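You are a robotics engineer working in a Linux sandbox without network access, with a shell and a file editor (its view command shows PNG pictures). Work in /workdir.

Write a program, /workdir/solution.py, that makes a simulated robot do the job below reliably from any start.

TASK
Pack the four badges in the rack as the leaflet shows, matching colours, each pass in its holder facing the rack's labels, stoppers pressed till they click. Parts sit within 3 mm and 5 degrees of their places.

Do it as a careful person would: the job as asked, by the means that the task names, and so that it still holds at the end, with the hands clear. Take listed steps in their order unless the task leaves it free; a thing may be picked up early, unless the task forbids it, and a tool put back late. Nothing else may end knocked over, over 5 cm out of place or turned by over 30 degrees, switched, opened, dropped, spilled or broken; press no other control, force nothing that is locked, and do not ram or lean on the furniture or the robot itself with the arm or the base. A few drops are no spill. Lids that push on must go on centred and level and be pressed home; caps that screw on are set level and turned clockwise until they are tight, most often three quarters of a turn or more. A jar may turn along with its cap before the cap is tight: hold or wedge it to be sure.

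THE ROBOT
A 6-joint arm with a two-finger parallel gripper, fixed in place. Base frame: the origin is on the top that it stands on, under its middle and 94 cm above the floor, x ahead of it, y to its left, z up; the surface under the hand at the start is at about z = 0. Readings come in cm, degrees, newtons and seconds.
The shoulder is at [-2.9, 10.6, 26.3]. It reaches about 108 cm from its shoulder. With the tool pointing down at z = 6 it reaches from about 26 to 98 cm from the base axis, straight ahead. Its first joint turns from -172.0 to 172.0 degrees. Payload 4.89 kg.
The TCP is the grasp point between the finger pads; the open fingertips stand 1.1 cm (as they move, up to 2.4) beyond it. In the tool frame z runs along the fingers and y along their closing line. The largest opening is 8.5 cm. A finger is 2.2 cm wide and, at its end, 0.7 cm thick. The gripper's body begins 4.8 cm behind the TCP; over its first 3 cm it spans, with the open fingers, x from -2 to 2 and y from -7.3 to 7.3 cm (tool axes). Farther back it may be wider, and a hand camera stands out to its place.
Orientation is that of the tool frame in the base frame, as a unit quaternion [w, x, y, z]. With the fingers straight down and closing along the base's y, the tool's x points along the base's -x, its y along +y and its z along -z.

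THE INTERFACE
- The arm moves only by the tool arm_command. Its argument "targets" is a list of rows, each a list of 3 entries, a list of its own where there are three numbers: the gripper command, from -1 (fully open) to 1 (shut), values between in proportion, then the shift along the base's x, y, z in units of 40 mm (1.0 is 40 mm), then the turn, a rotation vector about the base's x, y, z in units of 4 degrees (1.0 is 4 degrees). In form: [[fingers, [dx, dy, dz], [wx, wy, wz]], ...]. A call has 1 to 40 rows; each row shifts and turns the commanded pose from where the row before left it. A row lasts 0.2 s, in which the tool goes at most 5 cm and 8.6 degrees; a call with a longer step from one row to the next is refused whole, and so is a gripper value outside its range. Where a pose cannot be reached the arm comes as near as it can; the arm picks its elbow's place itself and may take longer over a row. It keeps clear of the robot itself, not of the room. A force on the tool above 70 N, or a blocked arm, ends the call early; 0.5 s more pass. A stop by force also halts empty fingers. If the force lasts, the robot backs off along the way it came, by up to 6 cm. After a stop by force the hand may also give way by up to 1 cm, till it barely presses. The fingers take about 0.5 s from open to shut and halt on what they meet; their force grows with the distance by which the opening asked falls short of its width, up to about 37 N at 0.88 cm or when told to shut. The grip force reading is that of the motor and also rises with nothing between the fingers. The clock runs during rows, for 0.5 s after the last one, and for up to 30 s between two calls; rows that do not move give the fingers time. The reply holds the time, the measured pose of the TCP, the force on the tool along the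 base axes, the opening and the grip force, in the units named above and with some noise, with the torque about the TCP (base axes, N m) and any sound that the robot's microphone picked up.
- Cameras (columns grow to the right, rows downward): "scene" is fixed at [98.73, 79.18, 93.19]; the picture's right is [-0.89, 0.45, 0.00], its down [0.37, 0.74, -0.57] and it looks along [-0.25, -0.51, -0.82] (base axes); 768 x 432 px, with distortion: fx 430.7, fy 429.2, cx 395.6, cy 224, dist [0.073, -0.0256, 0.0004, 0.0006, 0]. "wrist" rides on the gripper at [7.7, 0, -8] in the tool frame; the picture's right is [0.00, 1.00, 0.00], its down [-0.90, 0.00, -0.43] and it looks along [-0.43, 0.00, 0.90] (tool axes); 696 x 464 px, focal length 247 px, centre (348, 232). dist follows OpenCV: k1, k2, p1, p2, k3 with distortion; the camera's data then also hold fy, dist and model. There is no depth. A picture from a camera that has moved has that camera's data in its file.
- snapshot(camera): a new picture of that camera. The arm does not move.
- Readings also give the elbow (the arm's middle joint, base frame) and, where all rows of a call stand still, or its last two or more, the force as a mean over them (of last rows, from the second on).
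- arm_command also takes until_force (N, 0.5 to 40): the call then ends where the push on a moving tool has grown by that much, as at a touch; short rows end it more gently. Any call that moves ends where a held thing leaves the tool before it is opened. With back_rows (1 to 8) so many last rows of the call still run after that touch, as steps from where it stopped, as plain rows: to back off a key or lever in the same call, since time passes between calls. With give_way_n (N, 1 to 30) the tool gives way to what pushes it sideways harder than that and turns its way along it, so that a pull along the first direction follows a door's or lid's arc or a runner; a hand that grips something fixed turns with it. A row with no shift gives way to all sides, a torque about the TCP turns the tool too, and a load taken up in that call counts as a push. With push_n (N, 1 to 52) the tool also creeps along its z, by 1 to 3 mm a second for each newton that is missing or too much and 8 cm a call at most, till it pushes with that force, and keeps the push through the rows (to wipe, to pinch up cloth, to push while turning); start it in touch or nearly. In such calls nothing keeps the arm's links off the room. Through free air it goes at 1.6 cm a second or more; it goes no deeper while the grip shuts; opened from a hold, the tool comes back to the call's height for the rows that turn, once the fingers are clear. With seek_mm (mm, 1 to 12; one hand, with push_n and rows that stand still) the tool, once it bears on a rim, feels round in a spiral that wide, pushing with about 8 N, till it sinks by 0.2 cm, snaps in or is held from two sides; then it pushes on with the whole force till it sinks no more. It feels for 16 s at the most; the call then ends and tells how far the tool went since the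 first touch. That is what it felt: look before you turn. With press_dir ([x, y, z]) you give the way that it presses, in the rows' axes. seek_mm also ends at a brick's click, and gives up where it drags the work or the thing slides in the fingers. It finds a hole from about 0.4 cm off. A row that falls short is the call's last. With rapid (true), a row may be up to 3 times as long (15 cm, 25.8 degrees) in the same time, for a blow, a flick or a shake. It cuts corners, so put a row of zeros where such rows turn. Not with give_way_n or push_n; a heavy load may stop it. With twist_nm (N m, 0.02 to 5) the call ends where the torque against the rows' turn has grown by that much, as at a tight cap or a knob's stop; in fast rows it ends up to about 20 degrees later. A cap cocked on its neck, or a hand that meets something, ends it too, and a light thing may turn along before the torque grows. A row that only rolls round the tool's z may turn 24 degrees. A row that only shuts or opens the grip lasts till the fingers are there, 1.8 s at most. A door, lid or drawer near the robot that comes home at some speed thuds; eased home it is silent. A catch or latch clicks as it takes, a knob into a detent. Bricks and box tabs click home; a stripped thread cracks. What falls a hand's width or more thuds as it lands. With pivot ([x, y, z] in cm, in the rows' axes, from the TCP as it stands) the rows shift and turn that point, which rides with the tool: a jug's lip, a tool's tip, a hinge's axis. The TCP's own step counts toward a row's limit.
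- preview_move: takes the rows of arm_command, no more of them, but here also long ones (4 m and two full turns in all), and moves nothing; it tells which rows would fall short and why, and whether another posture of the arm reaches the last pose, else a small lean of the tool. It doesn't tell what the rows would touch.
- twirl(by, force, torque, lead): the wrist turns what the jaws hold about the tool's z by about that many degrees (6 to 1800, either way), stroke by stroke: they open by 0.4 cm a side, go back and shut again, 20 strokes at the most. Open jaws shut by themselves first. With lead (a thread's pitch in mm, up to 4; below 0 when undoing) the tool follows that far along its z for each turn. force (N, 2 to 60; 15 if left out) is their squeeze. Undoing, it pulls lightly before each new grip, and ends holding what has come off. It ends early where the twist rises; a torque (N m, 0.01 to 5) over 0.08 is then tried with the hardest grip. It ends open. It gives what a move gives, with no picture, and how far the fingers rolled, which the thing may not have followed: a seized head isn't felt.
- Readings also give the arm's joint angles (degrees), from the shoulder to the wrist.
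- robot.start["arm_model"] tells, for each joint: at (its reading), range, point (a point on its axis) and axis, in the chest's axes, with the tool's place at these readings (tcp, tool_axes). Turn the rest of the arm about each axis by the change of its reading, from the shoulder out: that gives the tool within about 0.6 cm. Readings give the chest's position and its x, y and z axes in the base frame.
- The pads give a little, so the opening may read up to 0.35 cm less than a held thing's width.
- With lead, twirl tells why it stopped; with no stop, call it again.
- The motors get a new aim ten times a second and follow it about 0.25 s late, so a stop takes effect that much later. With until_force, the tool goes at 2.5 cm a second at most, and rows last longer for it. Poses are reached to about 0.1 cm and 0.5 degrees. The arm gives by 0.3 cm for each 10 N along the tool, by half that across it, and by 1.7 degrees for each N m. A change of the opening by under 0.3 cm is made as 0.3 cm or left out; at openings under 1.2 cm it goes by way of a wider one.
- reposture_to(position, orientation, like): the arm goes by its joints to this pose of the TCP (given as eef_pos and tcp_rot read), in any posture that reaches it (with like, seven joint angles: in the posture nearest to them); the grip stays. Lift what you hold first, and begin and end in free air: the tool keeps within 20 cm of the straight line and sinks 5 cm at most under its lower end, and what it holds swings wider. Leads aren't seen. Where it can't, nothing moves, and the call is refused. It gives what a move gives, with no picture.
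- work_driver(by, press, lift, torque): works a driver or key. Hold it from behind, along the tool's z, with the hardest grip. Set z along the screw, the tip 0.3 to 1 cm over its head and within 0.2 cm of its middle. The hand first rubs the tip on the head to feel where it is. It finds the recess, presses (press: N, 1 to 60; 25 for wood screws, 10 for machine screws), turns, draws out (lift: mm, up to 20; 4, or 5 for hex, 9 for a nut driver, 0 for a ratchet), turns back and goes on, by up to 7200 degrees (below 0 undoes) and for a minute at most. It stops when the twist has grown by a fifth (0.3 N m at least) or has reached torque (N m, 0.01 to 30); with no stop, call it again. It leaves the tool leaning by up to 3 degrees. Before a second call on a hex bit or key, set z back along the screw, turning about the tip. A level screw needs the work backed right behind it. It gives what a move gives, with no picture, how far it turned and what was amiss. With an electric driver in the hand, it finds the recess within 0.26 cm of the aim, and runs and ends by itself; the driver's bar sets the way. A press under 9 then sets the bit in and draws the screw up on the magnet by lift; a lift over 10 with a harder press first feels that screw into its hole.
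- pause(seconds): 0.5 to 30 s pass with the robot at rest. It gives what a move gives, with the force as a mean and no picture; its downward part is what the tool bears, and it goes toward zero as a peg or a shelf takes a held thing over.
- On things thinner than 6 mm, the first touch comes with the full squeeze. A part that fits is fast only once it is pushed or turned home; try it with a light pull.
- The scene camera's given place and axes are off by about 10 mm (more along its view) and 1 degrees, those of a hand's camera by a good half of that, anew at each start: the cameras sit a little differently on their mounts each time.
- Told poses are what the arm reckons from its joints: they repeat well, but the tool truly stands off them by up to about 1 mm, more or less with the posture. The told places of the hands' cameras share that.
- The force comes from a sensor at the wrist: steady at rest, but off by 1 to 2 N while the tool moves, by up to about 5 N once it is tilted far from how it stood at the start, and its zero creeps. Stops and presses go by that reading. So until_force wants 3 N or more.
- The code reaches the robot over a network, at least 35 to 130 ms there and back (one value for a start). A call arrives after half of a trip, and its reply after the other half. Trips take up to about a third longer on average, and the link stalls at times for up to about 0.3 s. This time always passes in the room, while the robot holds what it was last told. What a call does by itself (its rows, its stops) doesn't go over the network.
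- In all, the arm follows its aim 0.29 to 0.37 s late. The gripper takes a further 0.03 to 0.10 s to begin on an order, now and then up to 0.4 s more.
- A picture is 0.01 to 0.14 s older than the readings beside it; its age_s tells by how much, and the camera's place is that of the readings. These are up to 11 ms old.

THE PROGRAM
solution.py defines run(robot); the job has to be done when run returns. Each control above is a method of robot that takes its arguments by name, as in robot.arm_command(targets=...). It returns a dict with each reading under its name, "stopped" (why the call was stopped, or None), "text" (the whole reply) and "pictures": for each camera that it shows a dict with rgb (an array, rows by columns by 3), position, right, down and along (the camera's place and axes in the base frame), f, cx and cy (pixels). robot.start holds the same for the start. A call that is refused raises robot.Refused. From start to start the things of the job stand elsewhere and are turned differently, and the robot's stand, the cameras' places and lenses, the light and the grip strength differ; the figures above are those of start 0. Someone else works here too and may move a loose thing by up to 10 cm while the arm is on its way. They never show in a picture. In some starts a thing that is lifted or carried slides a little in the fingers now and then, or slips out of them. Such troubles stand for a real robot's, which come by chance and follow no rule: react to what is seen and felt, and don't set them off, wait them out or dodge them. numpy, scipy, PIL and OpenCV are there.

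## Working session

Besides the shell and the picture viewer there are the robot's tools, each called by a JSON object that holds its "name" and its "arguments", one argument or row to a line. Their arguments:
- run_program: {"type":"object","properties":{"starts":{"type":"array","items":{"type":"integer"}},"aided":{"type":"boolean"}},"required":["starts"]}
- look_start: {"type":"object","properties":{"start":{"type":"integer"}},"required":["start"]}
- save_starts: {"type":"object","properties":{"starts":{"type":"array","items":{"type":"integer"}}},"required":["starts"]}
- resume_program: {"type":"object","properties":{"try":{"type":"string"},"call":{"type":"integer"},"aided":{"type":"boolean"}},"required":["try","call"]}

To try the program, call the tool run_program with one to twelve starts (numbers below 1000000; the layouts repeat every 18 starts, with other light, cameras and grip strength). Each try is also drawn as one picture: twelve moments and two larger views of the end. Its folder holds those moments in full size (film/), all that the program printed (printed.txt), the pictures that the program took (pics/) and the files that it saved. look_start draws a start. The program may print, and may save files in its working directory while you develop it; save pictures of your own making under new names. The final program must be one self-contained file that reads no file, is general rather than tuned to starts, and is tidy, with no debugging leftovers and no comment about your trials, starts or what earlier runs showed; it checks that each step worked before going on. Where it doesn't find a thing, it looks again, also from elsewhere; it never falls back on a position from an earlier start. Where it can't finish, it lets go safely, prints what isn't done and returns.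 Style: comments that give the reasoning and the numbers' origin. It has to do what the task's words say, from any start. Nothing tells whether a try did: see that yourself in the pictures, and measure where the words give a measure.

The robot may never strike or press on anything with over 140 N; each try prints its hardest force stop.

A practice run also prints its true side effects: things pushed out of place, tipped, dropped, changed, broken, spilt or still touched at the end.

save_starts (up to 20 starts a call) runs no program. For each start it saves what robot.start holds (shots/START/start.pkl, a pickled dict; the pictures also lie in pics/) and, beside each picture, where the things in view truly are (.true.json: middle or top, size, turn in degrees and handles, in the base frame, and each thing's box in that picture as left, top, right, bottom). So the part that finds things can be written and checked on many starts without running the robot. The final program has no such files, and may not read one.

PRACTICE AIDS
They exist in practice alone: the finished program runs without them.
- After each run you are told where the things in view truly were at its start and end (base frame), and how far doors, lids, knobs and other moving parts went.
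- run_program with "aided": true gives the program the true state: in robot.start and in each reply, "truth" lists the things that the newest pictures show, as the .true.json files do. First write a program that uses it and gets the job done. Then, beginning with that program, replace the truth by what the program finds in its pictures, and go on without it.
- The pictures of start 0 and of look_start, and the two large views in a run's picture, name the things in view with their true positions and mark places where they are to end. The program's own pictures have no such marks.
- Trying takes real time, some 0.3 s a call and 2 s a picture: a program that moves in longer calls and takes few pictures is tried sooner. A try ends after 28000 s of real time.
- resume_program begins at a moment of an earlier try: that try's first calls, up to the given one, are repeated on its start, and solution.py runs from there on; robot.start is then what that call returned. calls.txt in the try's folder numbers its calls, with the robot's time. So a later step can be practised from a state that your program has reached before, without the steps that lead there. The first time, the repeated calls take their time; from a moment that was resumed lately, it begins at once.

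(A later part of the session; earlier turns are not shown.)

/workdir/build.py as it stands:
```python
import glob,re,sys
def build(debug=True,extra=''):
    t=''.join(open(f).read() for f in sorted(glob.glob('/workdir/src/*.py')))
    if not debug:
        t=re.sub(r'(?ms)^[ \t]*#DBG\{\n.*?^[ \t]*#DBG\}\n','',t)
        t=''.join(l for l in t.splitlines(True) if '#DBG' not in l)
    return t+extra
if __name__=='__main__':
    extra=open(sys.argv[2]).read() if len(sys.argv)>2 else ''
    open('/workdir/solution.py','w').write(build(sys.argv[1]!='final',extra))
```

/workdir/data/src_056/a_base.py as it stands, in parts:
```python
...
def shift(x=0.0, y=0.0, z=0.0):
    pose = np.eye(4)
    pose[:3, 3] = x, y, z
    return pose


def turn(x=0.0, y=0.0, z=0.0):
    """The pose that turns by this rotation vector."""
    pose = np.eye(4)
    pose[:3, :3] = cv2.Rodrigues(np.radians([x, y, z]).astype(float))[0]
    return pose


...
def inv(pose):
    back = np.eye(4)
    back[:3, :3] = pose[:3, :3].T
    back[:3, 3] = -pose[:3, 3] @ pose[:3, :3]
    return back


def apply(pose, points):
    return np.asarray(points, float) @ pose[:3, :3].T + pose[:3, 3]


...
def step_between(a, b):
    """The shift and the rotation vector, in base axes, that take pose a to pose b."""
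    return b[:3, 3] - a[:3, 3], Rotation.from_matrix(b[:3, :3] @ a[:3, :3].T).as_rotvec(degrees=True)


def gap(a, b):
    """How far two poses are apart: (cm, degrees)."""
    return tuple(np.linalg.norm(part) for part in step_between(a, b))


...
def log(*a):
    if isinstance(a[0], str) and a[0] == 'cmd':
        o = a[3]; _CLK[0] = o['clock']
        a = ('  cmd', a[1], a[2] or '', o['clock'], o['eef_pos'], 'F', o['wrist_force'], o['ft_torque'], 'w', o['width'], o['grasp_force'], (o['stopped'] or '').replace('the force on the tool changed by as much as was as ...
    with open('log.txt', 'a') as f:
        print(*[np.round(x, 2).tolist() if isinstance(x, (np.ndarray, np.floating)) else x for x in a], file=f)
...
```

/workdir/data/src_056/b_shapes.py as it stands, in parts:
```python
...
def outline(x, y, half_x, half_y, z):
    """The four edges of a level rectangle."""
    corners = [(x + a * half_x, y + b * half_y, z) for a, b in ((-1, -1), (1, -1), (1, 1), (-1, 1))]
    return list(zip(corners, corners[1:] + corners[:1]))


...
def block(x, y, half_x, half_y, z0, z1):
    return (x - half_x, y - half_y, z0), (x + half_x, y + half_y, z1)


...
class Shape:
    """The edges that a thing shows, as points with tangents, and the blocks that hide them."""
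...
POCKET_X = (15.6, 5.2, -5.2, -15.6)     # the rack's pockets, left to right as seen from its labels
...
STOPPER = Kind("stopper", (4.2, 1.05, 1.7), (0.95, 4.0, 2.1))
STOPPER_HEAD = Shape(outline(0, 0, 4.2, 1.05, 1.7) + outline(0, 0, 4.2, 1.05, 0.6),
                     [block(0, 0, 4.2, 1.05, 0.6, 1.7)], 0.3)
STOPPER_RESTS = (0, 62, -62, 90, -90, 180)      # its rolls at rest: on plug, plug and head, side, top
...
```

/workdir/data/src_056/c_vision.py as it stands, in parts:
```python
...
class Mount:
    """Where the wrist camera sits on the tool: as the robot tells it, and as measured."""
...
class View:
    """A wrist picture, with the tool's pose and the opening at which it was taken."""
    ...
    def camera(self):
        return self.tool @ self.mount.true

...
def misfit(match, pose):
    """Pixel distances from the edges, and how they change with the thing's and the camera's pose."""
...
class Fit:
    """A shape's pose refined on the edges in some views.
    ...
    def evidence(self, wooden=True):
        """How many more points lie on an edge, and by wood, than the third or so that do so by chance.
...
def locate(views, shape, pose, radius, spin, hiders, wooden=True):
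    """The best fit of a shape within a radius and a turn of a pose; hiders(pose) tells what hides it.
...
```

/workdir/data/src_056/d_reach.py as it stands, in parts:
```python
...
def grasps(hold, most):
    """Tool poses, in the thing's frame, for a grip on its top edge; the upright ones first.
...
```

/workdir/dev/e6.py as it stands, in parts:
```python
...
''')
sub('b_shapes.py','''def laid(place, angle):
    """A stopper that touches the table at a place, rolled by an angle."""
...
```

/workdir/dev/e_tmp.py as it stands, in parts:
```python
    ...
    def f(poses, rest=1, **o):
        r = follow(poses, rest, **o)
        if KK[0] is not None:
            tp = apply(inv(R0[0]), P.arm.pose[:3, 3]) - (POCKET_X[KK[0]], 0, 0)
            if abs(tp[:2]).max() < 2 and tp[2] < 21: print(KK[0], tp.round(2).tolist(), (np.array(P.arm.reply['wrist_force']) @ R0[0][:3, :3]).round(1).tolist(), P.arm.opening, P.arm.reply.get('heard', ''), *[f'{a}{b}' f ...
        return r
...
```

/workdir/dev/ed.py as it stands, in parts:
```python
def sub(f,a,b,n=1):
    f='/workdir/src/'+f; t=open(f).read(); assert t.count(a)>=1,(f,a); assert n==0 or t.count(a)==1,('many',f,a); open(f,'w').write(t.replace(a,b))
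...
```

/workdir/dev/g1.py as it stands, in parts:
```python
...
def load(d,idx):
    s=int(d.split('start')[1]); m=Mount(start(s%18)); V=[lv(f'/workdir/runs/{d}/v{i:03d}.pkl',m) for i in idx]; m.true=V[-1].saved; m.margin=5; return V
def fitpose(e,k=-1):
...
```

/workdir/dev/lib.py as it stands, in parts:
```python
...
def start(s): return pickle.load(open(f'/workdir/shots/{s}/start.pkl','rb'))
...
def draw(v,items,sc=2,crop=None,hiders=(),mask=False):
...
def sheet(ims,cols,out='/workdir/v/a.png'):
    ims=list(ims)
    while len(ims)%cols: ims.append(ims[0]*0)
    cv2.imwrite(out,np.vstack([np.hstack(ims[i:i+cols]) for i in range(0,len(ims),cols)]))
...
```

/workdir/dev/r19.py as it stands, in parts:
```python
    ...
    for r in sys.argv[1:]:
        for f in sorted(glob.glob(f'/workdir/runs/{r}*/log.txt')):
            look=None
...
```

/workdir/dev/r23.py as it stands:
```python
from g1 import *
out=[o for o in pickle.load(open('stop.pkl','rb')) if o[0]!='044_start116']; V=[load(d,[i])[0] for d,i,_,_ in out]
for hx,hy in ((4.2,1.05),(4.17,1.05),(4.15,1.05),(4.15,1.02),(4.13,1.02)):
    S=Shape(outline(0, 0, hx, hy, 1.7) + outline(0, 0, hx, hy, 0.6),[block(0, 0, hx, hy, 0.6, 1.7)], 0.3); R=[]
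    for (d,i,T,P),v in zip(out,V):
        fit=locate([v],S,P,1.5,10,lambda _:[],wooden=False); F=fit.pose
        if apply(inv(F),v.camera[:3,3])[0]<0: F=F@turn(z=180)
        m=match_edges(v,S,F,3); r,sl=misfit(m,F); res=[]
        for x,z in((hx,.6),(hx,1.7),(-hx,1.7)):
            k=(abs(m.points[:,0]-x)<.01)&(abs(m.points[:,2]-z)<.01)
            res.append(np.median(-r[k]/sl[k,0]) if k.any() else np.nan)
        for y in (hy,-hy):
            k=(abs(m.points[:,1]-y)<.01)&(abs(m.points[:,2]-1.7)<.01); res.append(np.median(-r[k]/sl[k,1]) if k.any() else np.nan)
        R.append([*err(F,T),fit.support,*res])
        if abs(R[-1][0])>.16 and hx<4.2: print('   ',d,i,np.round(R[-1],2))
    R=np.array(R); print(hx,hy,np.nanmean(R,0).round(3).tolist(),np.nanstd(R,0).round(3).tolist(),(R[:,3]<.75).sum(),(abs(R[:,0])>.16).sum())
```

View /workdir/v/a.png

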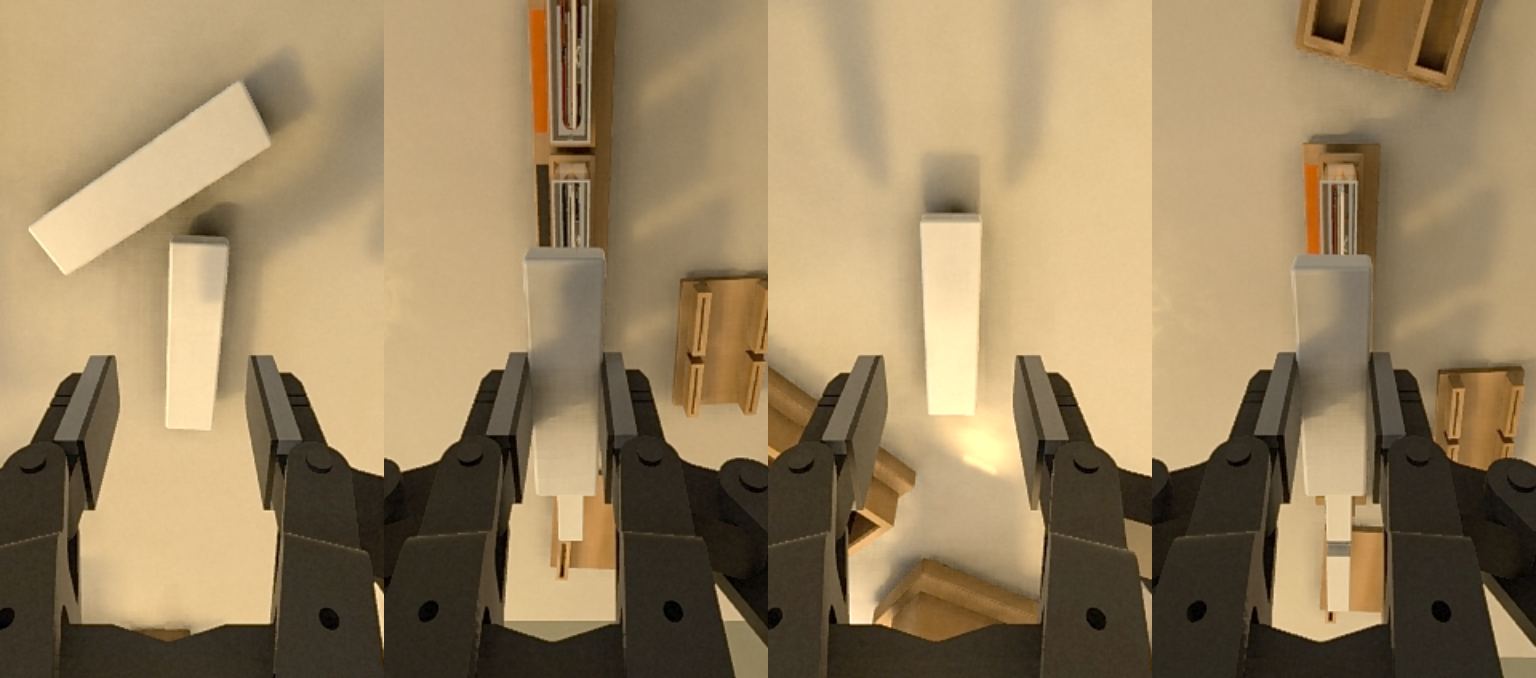

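```bash
cd /workdir/dev; cat > r24.py <<'E'
from g1 import *
S=Shape(outline(0, 0, 4.165, 1.04, 1.7) + outline(0, 0, 4.165, 1.04, 0.6),[block(0, 0, 4.165, 1.04, 0.6, 1.7)], 0.3)
m=Mount(start(214%18)); m.margin=3
def pic(n,w):
    j=json.load(open(f'/workdir/runs/058_start214/pics/{n}_wrist.json')); j['rgb']=cv2.imread(f'/workdir/runs/058_start214/pics/{n}_wrist.png')[:,:,::-1].copy(); return View(j,w,m)
g=next(grasps(STOPPER.hold,0)); ims=[]
for n in ('360','375','420','435'):
    v=pic(n,2.1); P=v.tool@inv(g)
    F=max((Fit([v],S,P@shift(x,y,z),(1,1,1,0,0,0),(3,2,2)) for x in np.arange(-.6,.7,.2) for y in(-.4,-.2,0,.2,.4) for z in (-.5,0,.5)),key=lambda f:f.evidence(False))
    print(n,*step_between(np.eye(4),inv(P)@F.pose),F.support); ims.append(draw(v,[(S,F.pose)],2,(258,150,438,400)))
sheet(ims,4)
E
python r24.py; sed -n 330,444p ../src/c_vision.py
```

```text
360 [-0.38 -0.35  0.12] [0. 0. 0.] 0.7881956917898996
375 [-0.45 -0.23  0.1 ] [0. 0. 0.] 0.8184452763310185
420 [-0.37 -0.41  0.05] [0. 0. 0.] 0.7490089961460659
435 [-0.11 -0.35 -0.15] [0. 0. 0.] 0.7645268159754136
    return locate(views, shape, locate(views, shape, pose, *FAR, hiders).pose, *NEAR, hiders)


def confirm(views, shape, pose, hiders):
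    """The pose of a wooden shape, slightly corrected, if the views bear it out; None if they leave a doubt."""
    fit = Fit(views, shape, pose, (0.08, 0.08, 0, 0, 0, 0.5), hiders=hiders(pose))
    rival = max(locate(views, shape, pose, *reach, hiders).evidence() for reach in (NEAR, FAR))
    log('check', xyy(inv(pose) @ fit.pose), round(fit.evidence()), round(fit.evidence() / max(rival, 30), 2))  #DBG
    # Once the thing has moved by a wall's thickness or more, its old place keeps little over half the evidence.
    return fit.pose if fit.evidence() > 0.65 * max(rival, 30) else None


def wood_map(views, origin, cell, size):
    """The wood that the views show, from above, at about the height of the rack's walls."""
    y, x = np.mgrid[:size[0], :size[1]]
    grid = np.dstack([origin[0] + cell * x, origin[1] + cell * y, np.full(size, 2.5)])
    wood, total = np.zeros(size, np.float32), np.full(size, 1e-9, np.float32)
    for view in views:
        in_camera = apply(inv(view.camera), grid)
        uv = view.pixels(in_camera)
        steepness = view.camera[2, 3] / np.linalg.norm(in_camera, axis=2)
        weight = (in_camera[..., 2] > 2) * sample(view.free, uv, cv2.INTER_NEAREST) * steepness ** 8
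        wood += weight * sample(view.wood, uv)
        total += weight
    return wood / total


def rough_rack(views):
    """(score, pose) of the rack, as the only bar of wood 42 cm long with bare table round it.

    A whole rack scores over 0.9 from above and over 0.55 from afar; other wood, seen from afar, up to 0.75.
    """
    origin, cell = (-40, -110), 0.6
    wood = wood_map(views, origin, cell, (366, 260))
    y, x = np.mgrid[-43:44, -43:44] * cell
    best, pose = 0.0, None
    for yaw in range(0, 180, 3):
        along, across = np.abs(apply(turn(z=-yaw), np.dstack([x, y, 0 * x]))[..., :2]).transpose(2, 0, 1)
        bar = (along < 21) & (across < 2.2)
        ring = (along < 24) & (across < 7) & ((along > 22) | (across > 4.5))
        score = cv2.filter2D(wood, -1, (bar / bar.sum() - ring / ring.sum()).astype(np.float32))
        row, column = np.unravel_index(score.argmax(), score.shape)
        if score[row, column] > best:
            best, pose = score[row, column], flat(origin[0] + cell * column, origin[1] + cell * row, yaw)
    return best, pose


def fit_leaflet(views, pose):
    board = pose @ LEAFLET_LEAN, [block(0, -0.3, 20, 0.2, 1, 29)]   # from behind it hides its own lines
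    return Fit(views, LEAFLET, pose, (2, 2, 0, 0, 0, 3), (6, 4, 3, 2), [board])


def fit_mount(views, rack, hiders=()):
    """The joint fit of the rack's pose and the camera's mount.

    Edges side by side trap it as well, most of all along the camera's view, so it starts again from all round.
    """
    def attempt(seat, pose):
        mount.true = seat
        return Fit(views, RACK, pose, CALIBRATION, (4, 3, 2, 2), hiders), mount.true

    mount = views[0].mount
    fit, seat = attempt(mount.true, rack)
    for hop in (0.8, 0.4):
        hops = [shift(*way * hop * side) for way in (*np.eye(3), 2 * UP) for side in (-1, 1)]
        # The first fit stands unless another is clearly better.
        fit, seat = max([(fit, seat), *(attempt(step @ seat, fit.pose) for step in hops)],
                        key=lambda other: other[0].support + 0.02 * (other[0] is fit))
    mount.true = seat
    return fit


def calibrate(views, rack, leeway):
    """Measures the camera's mount on the rack, seen with the hand turned in different ways.

    Each view first finds the rack by itself, within leeway of the given pose; then one rack pose
    and one mount have to explain the edges of all of them.  Returns that joint fit.
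    """
    matches = []
    for view in views:
        if view.shows(apply(rack, RACK.points)).mean() > 0.4:
            (_, pose), = search([view], RACK, rack[:2, 3], leeway, yaw_of(rack) + np.arange(-5, 6), 1, wooden=True)
            fit = Fit([view], RACK, pose, (1, 1, 1, 0, 0, 3), (4, 3, 2))
            if fit.support > 0.4:
                matches += fit.matches
    if len(matches) < 2:
        raise Trouble("the rack shows in too few pictures to calibrate the camera")
    moved = np.zeros(12)
    for spread in (20, 4, 1):
        rack = settle(matches, rack, CALIBRATION, spread, moved)
    views[0].mount.margin = 5
    return fit_mount([match.view for match in matches], rack)


def squarely(views, pose, points, normal, hiders):
    """The views of a flat patch on a thing, as (view, weight, points, which show); a close look weighs about 1."""
    points, normal = apply(pose, points), pose[:3, :3] @ normal
    for view in views:
        sight = view.camera[:3, 3] - points.reshape(-1, 3).mean(0)
        distance = np.linalg.norm(sight)
        seen = view.shows(points.reshape(-1, 3), hiders).reshape(points.shape[:-1])
        if seen.mean() > 0.6 and sight @ normal > 0.28 * distance:
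            yield view, sight @ normal / distance * (35 / distance) ** 3, points, seen


def tint(views, pose, points, normal, hiders):
    """The colour of a flat patch against the table's, as (weight, log ratios) for each view of it."""
    return [(weight, np.log(np.median(view.colours(points[seen]), 0) / view.white))
            for view, weight, points, seen in squarely(views, pose, points, normal, hiders)]


def pattern(views, pose, lines, hiders):
    """How much the log colour varies along some lines on a face, as (weight, spread) for each full view of it."""
    return [(weight, np.log([view.colours(line) for line in points]).std(1).mean())
            for view, weight, points, seen in squarely(views, pose, lines, (0, 1, 0), hiders) if seen.all()]
```

```bash
cd /workdir/dev; cat > r25.py <<'E'
from g1 import *
R=[]
for r in sys.argv[1:]:
    for f in sorted(glob.glob(f'/workdir/runs/{r}*/log.txt')):
        d=f.split('/')[-2]; look=None; car=None
        for l in open(f):
            if l.startswith('look '): look=int(l.split()[1])
            m=re.match(r'TRUE carried (.*) pass off (\[.*?\]) yaw (\S+) tilt (\S+)',l)
            if m: car=(look,eval(m[2]),float(m[4]))
            m=re.match(r'TRUE placed \w+ (.*) pass off (\[.*?\])',l)
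            if m and car:
                a,b=[pickle.load(open(f'/workdir/runs/{d}/v{i:03d}.pkl','rb')) for i in (car[0],look)]
                rack=b['state']['rack']; k=int(np.argmax(np.subtract(b['state']['packed'],a['state']['packed'])))
                def off(o,name):
                    for t in o['truth']:
                        c=apply(inv(rack),t['centre'])-(POCKET_X[k],0,0)
                        if t['name'].endswith(name) and abs(c[:2]).max()<1 and c[2]<10: return c[:2]
                    return np.array([np.nan]*2)
                R.append([car[1][0],car[2],off(a,'bundle')[0],off(b,'bundle')[0],off(b,'pass')[0],off(b,'sleeve')[0],off(a,'bundle')[1],off(b,'bundle')[1],off(b,'sleeve')[1]])
                if abs(R[-1][3]-R[-1][5])>.14 or abs(R[-1][3])>.14: print(d,k,np.round(R[-1],2))
                car=None
R=np.array(R); R=R[~np.isnan(R).any(1)]; print('hand tilt before after pass sleeve ybefore yafter ysleeve'); print(len(R),R.mean(0).round(3),R.std(0).round(3)); print(np.corrcoef(R.T).round(2))
X=np.c_[R[:,[0,2,5]],np.ones(len(R))]; c=np.linalg.lstsq(X,R[:,3],rcond=None)[0]; print(c,(R[:,3]-X@c).std())
E
python r25.py 056 057
```

```text
056_start168 3 [ 0.05  0.   -0.4   0.1   0.   -0.1  -0.03 -0.03 -0.03]
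056_start173 3 [ 0.02  0.    0.43 -0.2  -0.13  0.08  0.11  0.04  0.04]
056_start174 0 [ 0.04  0.    0.19  0.09  0.09 -0.11  0.1   0.1  -0.1 ]
056_start181 0 [ 0.04  0.    0.34 -0.06  0.04  0.13 -0.01 -0.01  0.09]
056_start189 2 [ 0.    0.    0.06 -0.01 -0.01 -0.15 -0.11 -0.03  0.11]
056_start189 0 [-0.07  0.   -0.36  0.06  0.14 -0.08  0.02  0.02  0.02]
057_start182 1 [-0.05  0.   -0.13 -0.2  -0.27 -0.06  0.07  0.    0.  ]
057_start182 3 [-0.02  0.    0.08  0.01  0.01 -0.13  0.03 -0.04 -0.04]
057_start182 2 [-0.05  0.   -0.08 -0.01 -0.01 -0.15 -0.04  0.03  0.03]
057_start194 1 [ 0.14  0.    0.1   0.17  0.17  0.1  -0.02 -0.09 -0.02]
057_start194 2 [ 0.2   0.    0.12  0.19  0.12  0.05 -0.1  -0.03 -0.03]
057_start194 0 [ 0.12  0.    0.38  0.03  0.03  0.17  0.04 -0.03 -0.03]
057_start196 3 [0.06 0.   0.34 0.14 0.14 0.04 0.11 0.01 0.01]
057_start207 2 [-0.06  0.    0.19  0.05  0.05 -0.09 -0.01 -0.01 -0.01]
057_start207 0 [-0.02  0.    0.26 -0.09 -0.02  0.05 -0.12 -0.04 -0.04]
hand tilt before after pass sleeve ybefore yafter ysleeve
96 [0.01 0.   0.   0.01 0.02 0.01 0.   0.   0.03] [0.06 0.   0.21 0.07 0.08 0.07 0.07 0.05 0.06]
[[ 1.     nan  0.17  0.48  0.37  0.5  -0.11 -0.13 -0.02]
 [  nan   nan   nan   nan   nan   nan   nan   nan   nan]
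 [ 0.17   nan  1.    0.03 -0.02  0.29 -0.04 -0.   -0.02]
 [ 0.48   nan  0.03  1.    0.59  0.26 -0.11 -0.09 -0.13]
 [ 0.37   nan -0.02  0.59  1.    0.26 -0.12 -0.05 -0.19]
 [ 0.5    nan  0.29  0.26  0.26  1.    0.02 -0.01 -0.01]
 [-0.11   nan -0.04 -0.11 -0.12  0.02  1.    0.69  0.17]
 [-0.13   nan -0.   -0.09 -0.05 -0.01  0.69  1.    0.28]
 [-0.02   nan -0.02 -0.13 -0.19 -0.01  0.17  0.28  1.  ]]
[ 0.59 -0.02  0.04  0.01] 0.060290924122199004
numpy/lib/_function_base_impl.py:3065: RuntimeWarning: invalid value encountered in divide
  c /= stddev[:, None]
numpy/lib/_function_base_impl.py:3066: RuntimeWarning: invalid value encountered in divide
  c /= stddev[None, :]
```

```bash
cd /workdir/dev; python - <<'E'
from ed import *
sub('b_shapes.py','''STOPPER_HEAD = Shape(outline(0, 0, 4.2, 1.05, 1.7) + outline(0, 0, 4.2, 1.05, 0.6),
                     [block(0, 0, 4.2, 1.05, 0.6, 1.7)], 0.3)''','''# The head's edges show 0.035 inside its ends.  That matters: only its length tells an end's upper edge from the lower.
STOPPER_HEAD = Shape(outline(0, 0, 4.165, 1.04, 1.7) + outline(0, 0, 4.165, 1.04, 0.6),
                     [block(0, 0, 4.165, 1.04, 0.6, 1.7)], 0.3)''')
s=open('r23.py').read().replace("((4.2,1.05),(4.17,1.05),(4.15,1.05),(4.15,1.02),(4.13,1.02))","((4.165,1.04),(4.16,1.04))").replace(">.16 and",">.14 and")
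open('r23.py','w').write(s)
E
python r23.py; sed -n 370,420p ../src/f_kit.py
```

```text
    055_start158 91 [ 0.15 -0.02 -0.21  1.     nan  0.01 -0.01  0.   -0.  ]
    056_start173 72 [ 0.16  0.03  0.13  0.7  -0.01  0.01 -0.23 -0.    0.  ]
    056_start174 121 [-0.17 -0.01 -0.07  1.     nan  0.01 -0.01  0.02 -0.02]
    056_start176 78 [ 0.2   0.04 -0.39  1.     nan -0.    0.   -0.   -0.  ]
    057_start184 68 [-0.15  0.01 -0.    0.97 -0.01  0.03 -0.    0.01 -0.01]
    057_start184 71 [-0.19  0.05  0.53  0.94 -0.01  0.03 -0.01  0.01 -0.  ]
    057_start184 96 [-0.16  0.08  0.39  1.   -0.    0.03 -0.02  0.01 -0.01]
    057_start187 88 [-0.15  0.07 -0.27  1.   -0.03  0.01  0.01 -0.01  0.01]
4.165 1.04 [0.01, -0.012, -0.037, 0.958, -0.004, -0.001, 0.008, -0.001, 0.002] [0.06, 0.057, 0.335, 0.078, 0.02, 0.022, 0.026, 0.009, 0.009] 12 3
    055_start158 91 [ 0.15 -0.02 -0.2   1.     nan  0.01 -0.01  0.   -0.  ]
    056_start173 72 [ 0.16  0.03  0.13  0.73 -0.01  0.01 -0.24 -0.    0.  ]
    056_start174 121 [-0.17 -0.01 -0.07  1.     nan  0.01 -0.01  0.02 -0.02]
    056_start176 78 [ 0.2   0.04 -0.39  1.     nan  0.   -0.   -0.   -0.  ]
    057_start184 68 [-0.15  0.01 -0.    0.97 -0.01  0.03 -0.01  0.01 -0.01]
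    057_start184 71 [-0.19  0.05  0.53  0.94 -0.    0.03 -0.02  0.01 -0.  ]
    057_start184 96 [-0.15  0.08  0.39  1.   -0.    0.03 -0.04  0.01 -0.01]
    057_start187 88 [-0.15  0.07 -0.27  1.   -0.02  0.01  0.   -0.01  0.01]
4.16 1.04 [0.012, -0.012, -0.035, 0.96, -0.002, 0.002, 0.001, -0.001, 0.002] [0.059, 0.057, 0.338, 0.077, 0.02, 0.022, 0.026, 0.008, 0.009] 12 4
        tints, votes = [part_tints(*part) for part in parts], [facing(*part) for part in parts]
        # A part whose own faces tell little is taken to face as the others in its stand do.
        log('votes', np.array(votes, float))  #DBG
        votes = np.array(votes) + 0.25 * sum(votes)
        wanted = [c for c, done in zip(self.labels, self.packed) if done == STEPS.index(stand.kind)]
        colours = all(tints) and name_colours([hue(t) for t in tints], wanted)
        log('hues', np.array([hue(t) for t in tints if t]), colours, 'votes', votes)  #DBG
        if not colours or np.abs(votes).min() < 0.4:
            return False
        for slot, colour, vote in zip(list(stand.parts), colours, votes):
            stand.parts[slot] = colour, 0 if vote > 0 else 180
        return True

    def spot_stoppers(self, views, near, radius):
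        """Adds the stoppers within the radius that are not known yet; returns the places that want a closer look."""
        hiders, taken = self.hiders(), self.room()
        top = filled([block(0, 0, 3.6, 0.6, 1.7, 1.7)], 0.6)
        found, doubtful = [], []
        for score, pose in search(views, STOPPER_HEAD, near[:2, 3], radius, range(0, 180, 5), 30, 0.35, hiders=hiders):
            fit = Fit(views, STOPPER_HEAD, pose, hiders=hiders)
            tints = tint(views, fit.pose, top, UP, hiders)
            if fit.support > 0.4: log('  stopper?', xyy(fit.pose), score, fit.support, hue(tints) if tints else None)  #DBG
            if tints and np.abs(hue(tints)[:2]).max() < 0.2 and taken.distance(apply(fit.pose, top)).min() > 0:
                # A stopper's top is white.  It is darker than the table only in a shadow, and then has to fit
                # all the better: true ones reach 1.25 to 1.9 by this measure, other edges up to 1.2.
                merit = score + fit.support + min(hue(tints)[2], 0)
                found.append((merit, fit.support > SURE and merit > 1.22, fit.pose))
        for merit, sure, pose in sorted(found, key=lambda f: -f[0]):
            if self.room().distance(apply(pose, top)).min() > 0:
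                if sure and len(self.stoppers) < sum(done < 4 for done in self.packed):
                    self.stoppers.append(pose)
                elif merit > 0.8:
                    doubtful.append(pose)
        return doubtful

    def refind_stopper(self, near, radius):
        """Looks for a stopper that has been moved; if none lies there as it should, it may have tipped over."""
        known = len(self.stoppers)
        self.spot_stoppers(self.look_over(near), near, radius)
        if len(self.stoppers) == known:
            self.strays.append(Stray(STOPPER, None))
            self.track_down(self.strays[-1], near[:3, 3])

    def seek_stoppers(self):
        """Looks for a missing stopper: from high up again, then more closely all round the rack."""
        _TAG[0] = 'seek'  #DBG
        doubtful = self.spot_stoppers(self.survey(), self.rack, 75)
        for spot in doubtful[:4] + [self.rack @ shift(x, y) for y in (-20, 10) for x in (0, 30, -30, 55, -55)]:
            if not self.stoppers:
                self.spot_stoppers(self.look_over(spot), spot, 24)
        if not self.stoppers:
```

```bash
cd /workdir/dev; cat > r26.py <<'E'
from g1 import *
out=pickle.load(open('stop.pkl','rb'))
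for d,i,T,P in out:
    if (d,i) in (('056_start173',72),('055_start143',102)):
        v,=load(d,[i]); fit=locate([v],STOPPER_HEAD,P,1.5,10,lambda _:[],wooden=False); F=fit.pose
        if apply(inv(F),v.camera[:3,3])[0]<0: F=F@turn(z=180)
        for x in np.arange(-.4,.41,.1):
            f=Fit([v],STOPPER_HEAD,F@shift(x)); m=f.matches[0]; r,sl=misfit(m,f.pose); s=''
            for X,z in((4.165,.6),(4.165,1.7),(-4.165,1.7)):
                k=(abs(m.points[:,0]-X)<.01)&(abs(m.points[:,2]-z)<.01); s+=f' | r {np.median(r[k]):.1f} w {m.weight[k].mean():.2f} h {f.hits[0][k].mean():.2f}'
            print(d,round(x,1),err(f.pose,T),round(f.support,2),round(f.evidence(False),1),s)
E
python r26.py
```

```text
055_start143 -0.4 [-0.19  0.07 -0.07] 0.36 35.9  | r 0.1 w 0.97 h 0.81 | r 0.0 w 0.00 h 0.00 | r 1.1 w 0.91 h 0.28
055_start143 -0.3 [-0.05  0.07 -0.05] 0.33 33.9  | r 0.2 w 1.00 h 1.00 | r -1.8 w 0.87 h 0.00 | r 2.0 w 1.00 h 0.00
055_start143 -0.2 [-0.05  0.07 -0.05] 0.33 33.9  | r 0.2 w 1.00 h 1.00 | r -1.8 w 0.88 h 0.00 | r 2.0 w 1.00 h 0.00
055_start143 -0.1 [ 0.13  0.07 -0.09] 0.94 77.9  | r 0.2 w 1.00 h 1.00 | r -0.8 w 1.00 h 0.83 | r -0.1 w 1.00 h 1.00
055_start143 -0.0 [ 0.13  0.07 -0.09] 0.94 77.9  | r 0.1 w 1.00 h 1.00 | r -0.8 w 1.00 h 0.83 | r -0.1 w 1.00 h 1.00
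055_start143 0.1 [ 0.13  0.07 -0.09] 0.94 77.9  | r 0.2 w 1.00 h 1.00 | r -0.8 w 1.00 h 0.83 | r -0.1 w 1.00 h 1.00
055_start143 0.2 [ 0.33  0.07 -0.09] 0.68 58.8  | r 0.3 w 0.89 h 0.57 | r -0.1 w 1.00 h 1.00 | r -0.1 w 0.47 h 0.47
055_start143 0.3 [ 0.33  0.07 -0.09] 0.67 58.1  | r 0.3 w 0.89 h 0.57 | r -0.1 w 1.00 h 1.00 | r -0.1 w 0.44 h 0.44
055_start143 0.4 [ 0.5   0.07 -0.07] 0.45 41.4  | r 0.1 w 0.69 h 0.60 | r 0.2 w 0.87 h 0.75 | r 0.0 w 0.25 h 0.00
056_start173 -0.4 [-0.1   0.03  0.17] 0.67 57.9  | r -0.0 w 1.00 h 1.00 | r 1.2 w 1.00 h 0.00 | r 0.3 w 1.00 h 1.00
056_start173 -0.3 [-0.1   0.03  0.17] 0.67 57.9  | r -0.0 w 1.00 h 1.00 | r 1.2 w 1.00 h 0.00 | r 0.3 w 1.00 h 1.00
056_start173 -0.2 [-0.1   0.03  0.17] 0.67 57.9  | r -0.0 w 1.00 h 1.00 | r 1.2 w 1.00 h 0.00 | r 0.3 w 1.00 h 1.00
056_start173 -0.1 [-0.1   0.03  0.17] 0.67 57.9  | r -0.0 w 1.00 h 1.00 | r 1.2 w 1.00 h 0.00 | r 0.3 w 1.00 h 1.00
056_start173 -0.0 [0.16 0.03 0.13] 0.7 59.8  | r 0.2 w 1.00 h 0.83 | r -0.1 w 1.00 h 1.00 | r 0.0 w 0.25 h 0.25
056_start173 0.1 [0.16 0.03 0.13] 0.61 53.7  | r 0.2 w 1.00 h 0.83 | r -0.1 w 1.00 h 1.00 | r 0.0 w 0.25 h 0.00
056_start173 0.2 [0.41 0.03 0.12] 0.47 42.2  | r -0.5 w 0.66 h 0.60 | r 0.3 w 0.98 h 0.82 | r -0.1 w 0.00 h 0.00
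056_start173 0.3 [0.43 0.03 0.12] 0.53 46.0  | r -0.4 w 0.73 h 0.60 | r 0.6 w 0.98 h 0.98 | r -0.0 w 0.00 h 0.00
056_start173 0.4 [0.43 0.03 0.13] 0.53 46.2  | r -0.4 w 0.74 h 0.59 | r 0.6 w 1.00 h 1.00 | r 0.1 w 0.00 h 0.00
```

```bash
cd /workdir/dev; cat > r27.py <<'E'
from g1 import *
out=[o for o in pickle.load(open('stop.pkl','rb')) if o[0]!='044_start116']; V=[load(d,[i])[0] for d,i,_,_ in out]
base=[]
for (d,i,T,P),v in zip(out,V):
    F=locate([v],STOPPER_HEAD,P,1.5,10,lambda _:[],wooden=False).pose
    if apply(inv(F),v.camera[:3,3])[0]<0: F=F@turn(z=180)
    base.append(F@shift(-.27*((d,i)==('056_start173',72))))
key=lambda f:f.evidence(False)*(.5+f.support)
for ht,hb in ((4.165,4.165),(4.16,4.18),(4.15,4.18),(4.15,4.2),(4.16,4.2),(4.14,4.18)):
    S=Shape(outline(0, 0, ht, 1.04, 1.7) + outline(0, 0, hb, 1.04, 0.6),[block(0, 0, ht, 1.04, 0.6, 1.7)], 0.3); R=[]
    for (d,i,T,P),v,F in zip(out,V,base):
        r=Fit([v],S,F); W=[f for f in (Fit([v],S,F@shift(x)) for x in (-.5,-.27,.27,.5)) if gap(f.pose,r.pose)[0]>.12]
        R.append((max([key(f) for f in W],default=0)/key(r),err(r.pose,T)[0],r.support))
    R=np.array(R); print(ht,hb,np.sort(R[:,0])[-8:].round(2),R[:,1].mean().round(3),R[:,1].std().round(3),R[:,2].mean().round(3))
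E
python r27.py
```

```text
4.165 4.165 [0.61 0.63 0.63 0.71 0.88 0.91 0.98 1.06] 0.009 0.059 0.954
4.16 4.18 [0.65 0.68 0.69 0.74 0.8  0.85 0.93 1.01] 0.004 0.061 0.942
4.15 4.18 [0.78 0.79 0.81 0.82 0.83 0.93 0.97 1.27] 0.003 0.062 0.912
4.15 4.2 [0.87 0.88 0.91 0.91 0.94 0.94 1.02 1.08] -0.001 0.065 0.867
4.16 4.2 [0.93 0.93 0.93 0.94 0.95 1.03 1.09 1.22] 0.0 0.064 0.869
4.14 4.18 [0.85 0.86 0.86 0.86 0.87 0.88 0.92 0.93] 0.002 0.063 0.878
```

```bash
cd /workdir; python build.py final; awk 'length>120' solution.py | head; python -m py_compile solution.py && echo ok; diff data/final_058.py solution.py; cp solution.py data/final_062.py; mkdir -p data/src_062; cp src/*.py data/src_062/
```

```text
ok
223,224c223,225
< STOPPER_HEAD = Shape(outline(0, 0, 4.2, 1.05, 1.7) + outline(0, 0, 4.2, 1.05, 0.6),
<                      [block(0, 0, 4.2, 1.05, 0.6, 1.7)], 0.3)
---
> # The head's edges show 0.035 inside its ends.  That matters: only its length tells an end's upper edge from the lower.
> STOPPER_HEAD = Shape(outline(0, 0, 4.165, 1.04, 1.7) + outline(0, 0, 4.165, 1.04, 0.6),
>                      [block(0, 0, 4.165, 1.04, 0.6, 1.7)], 0.3)
```

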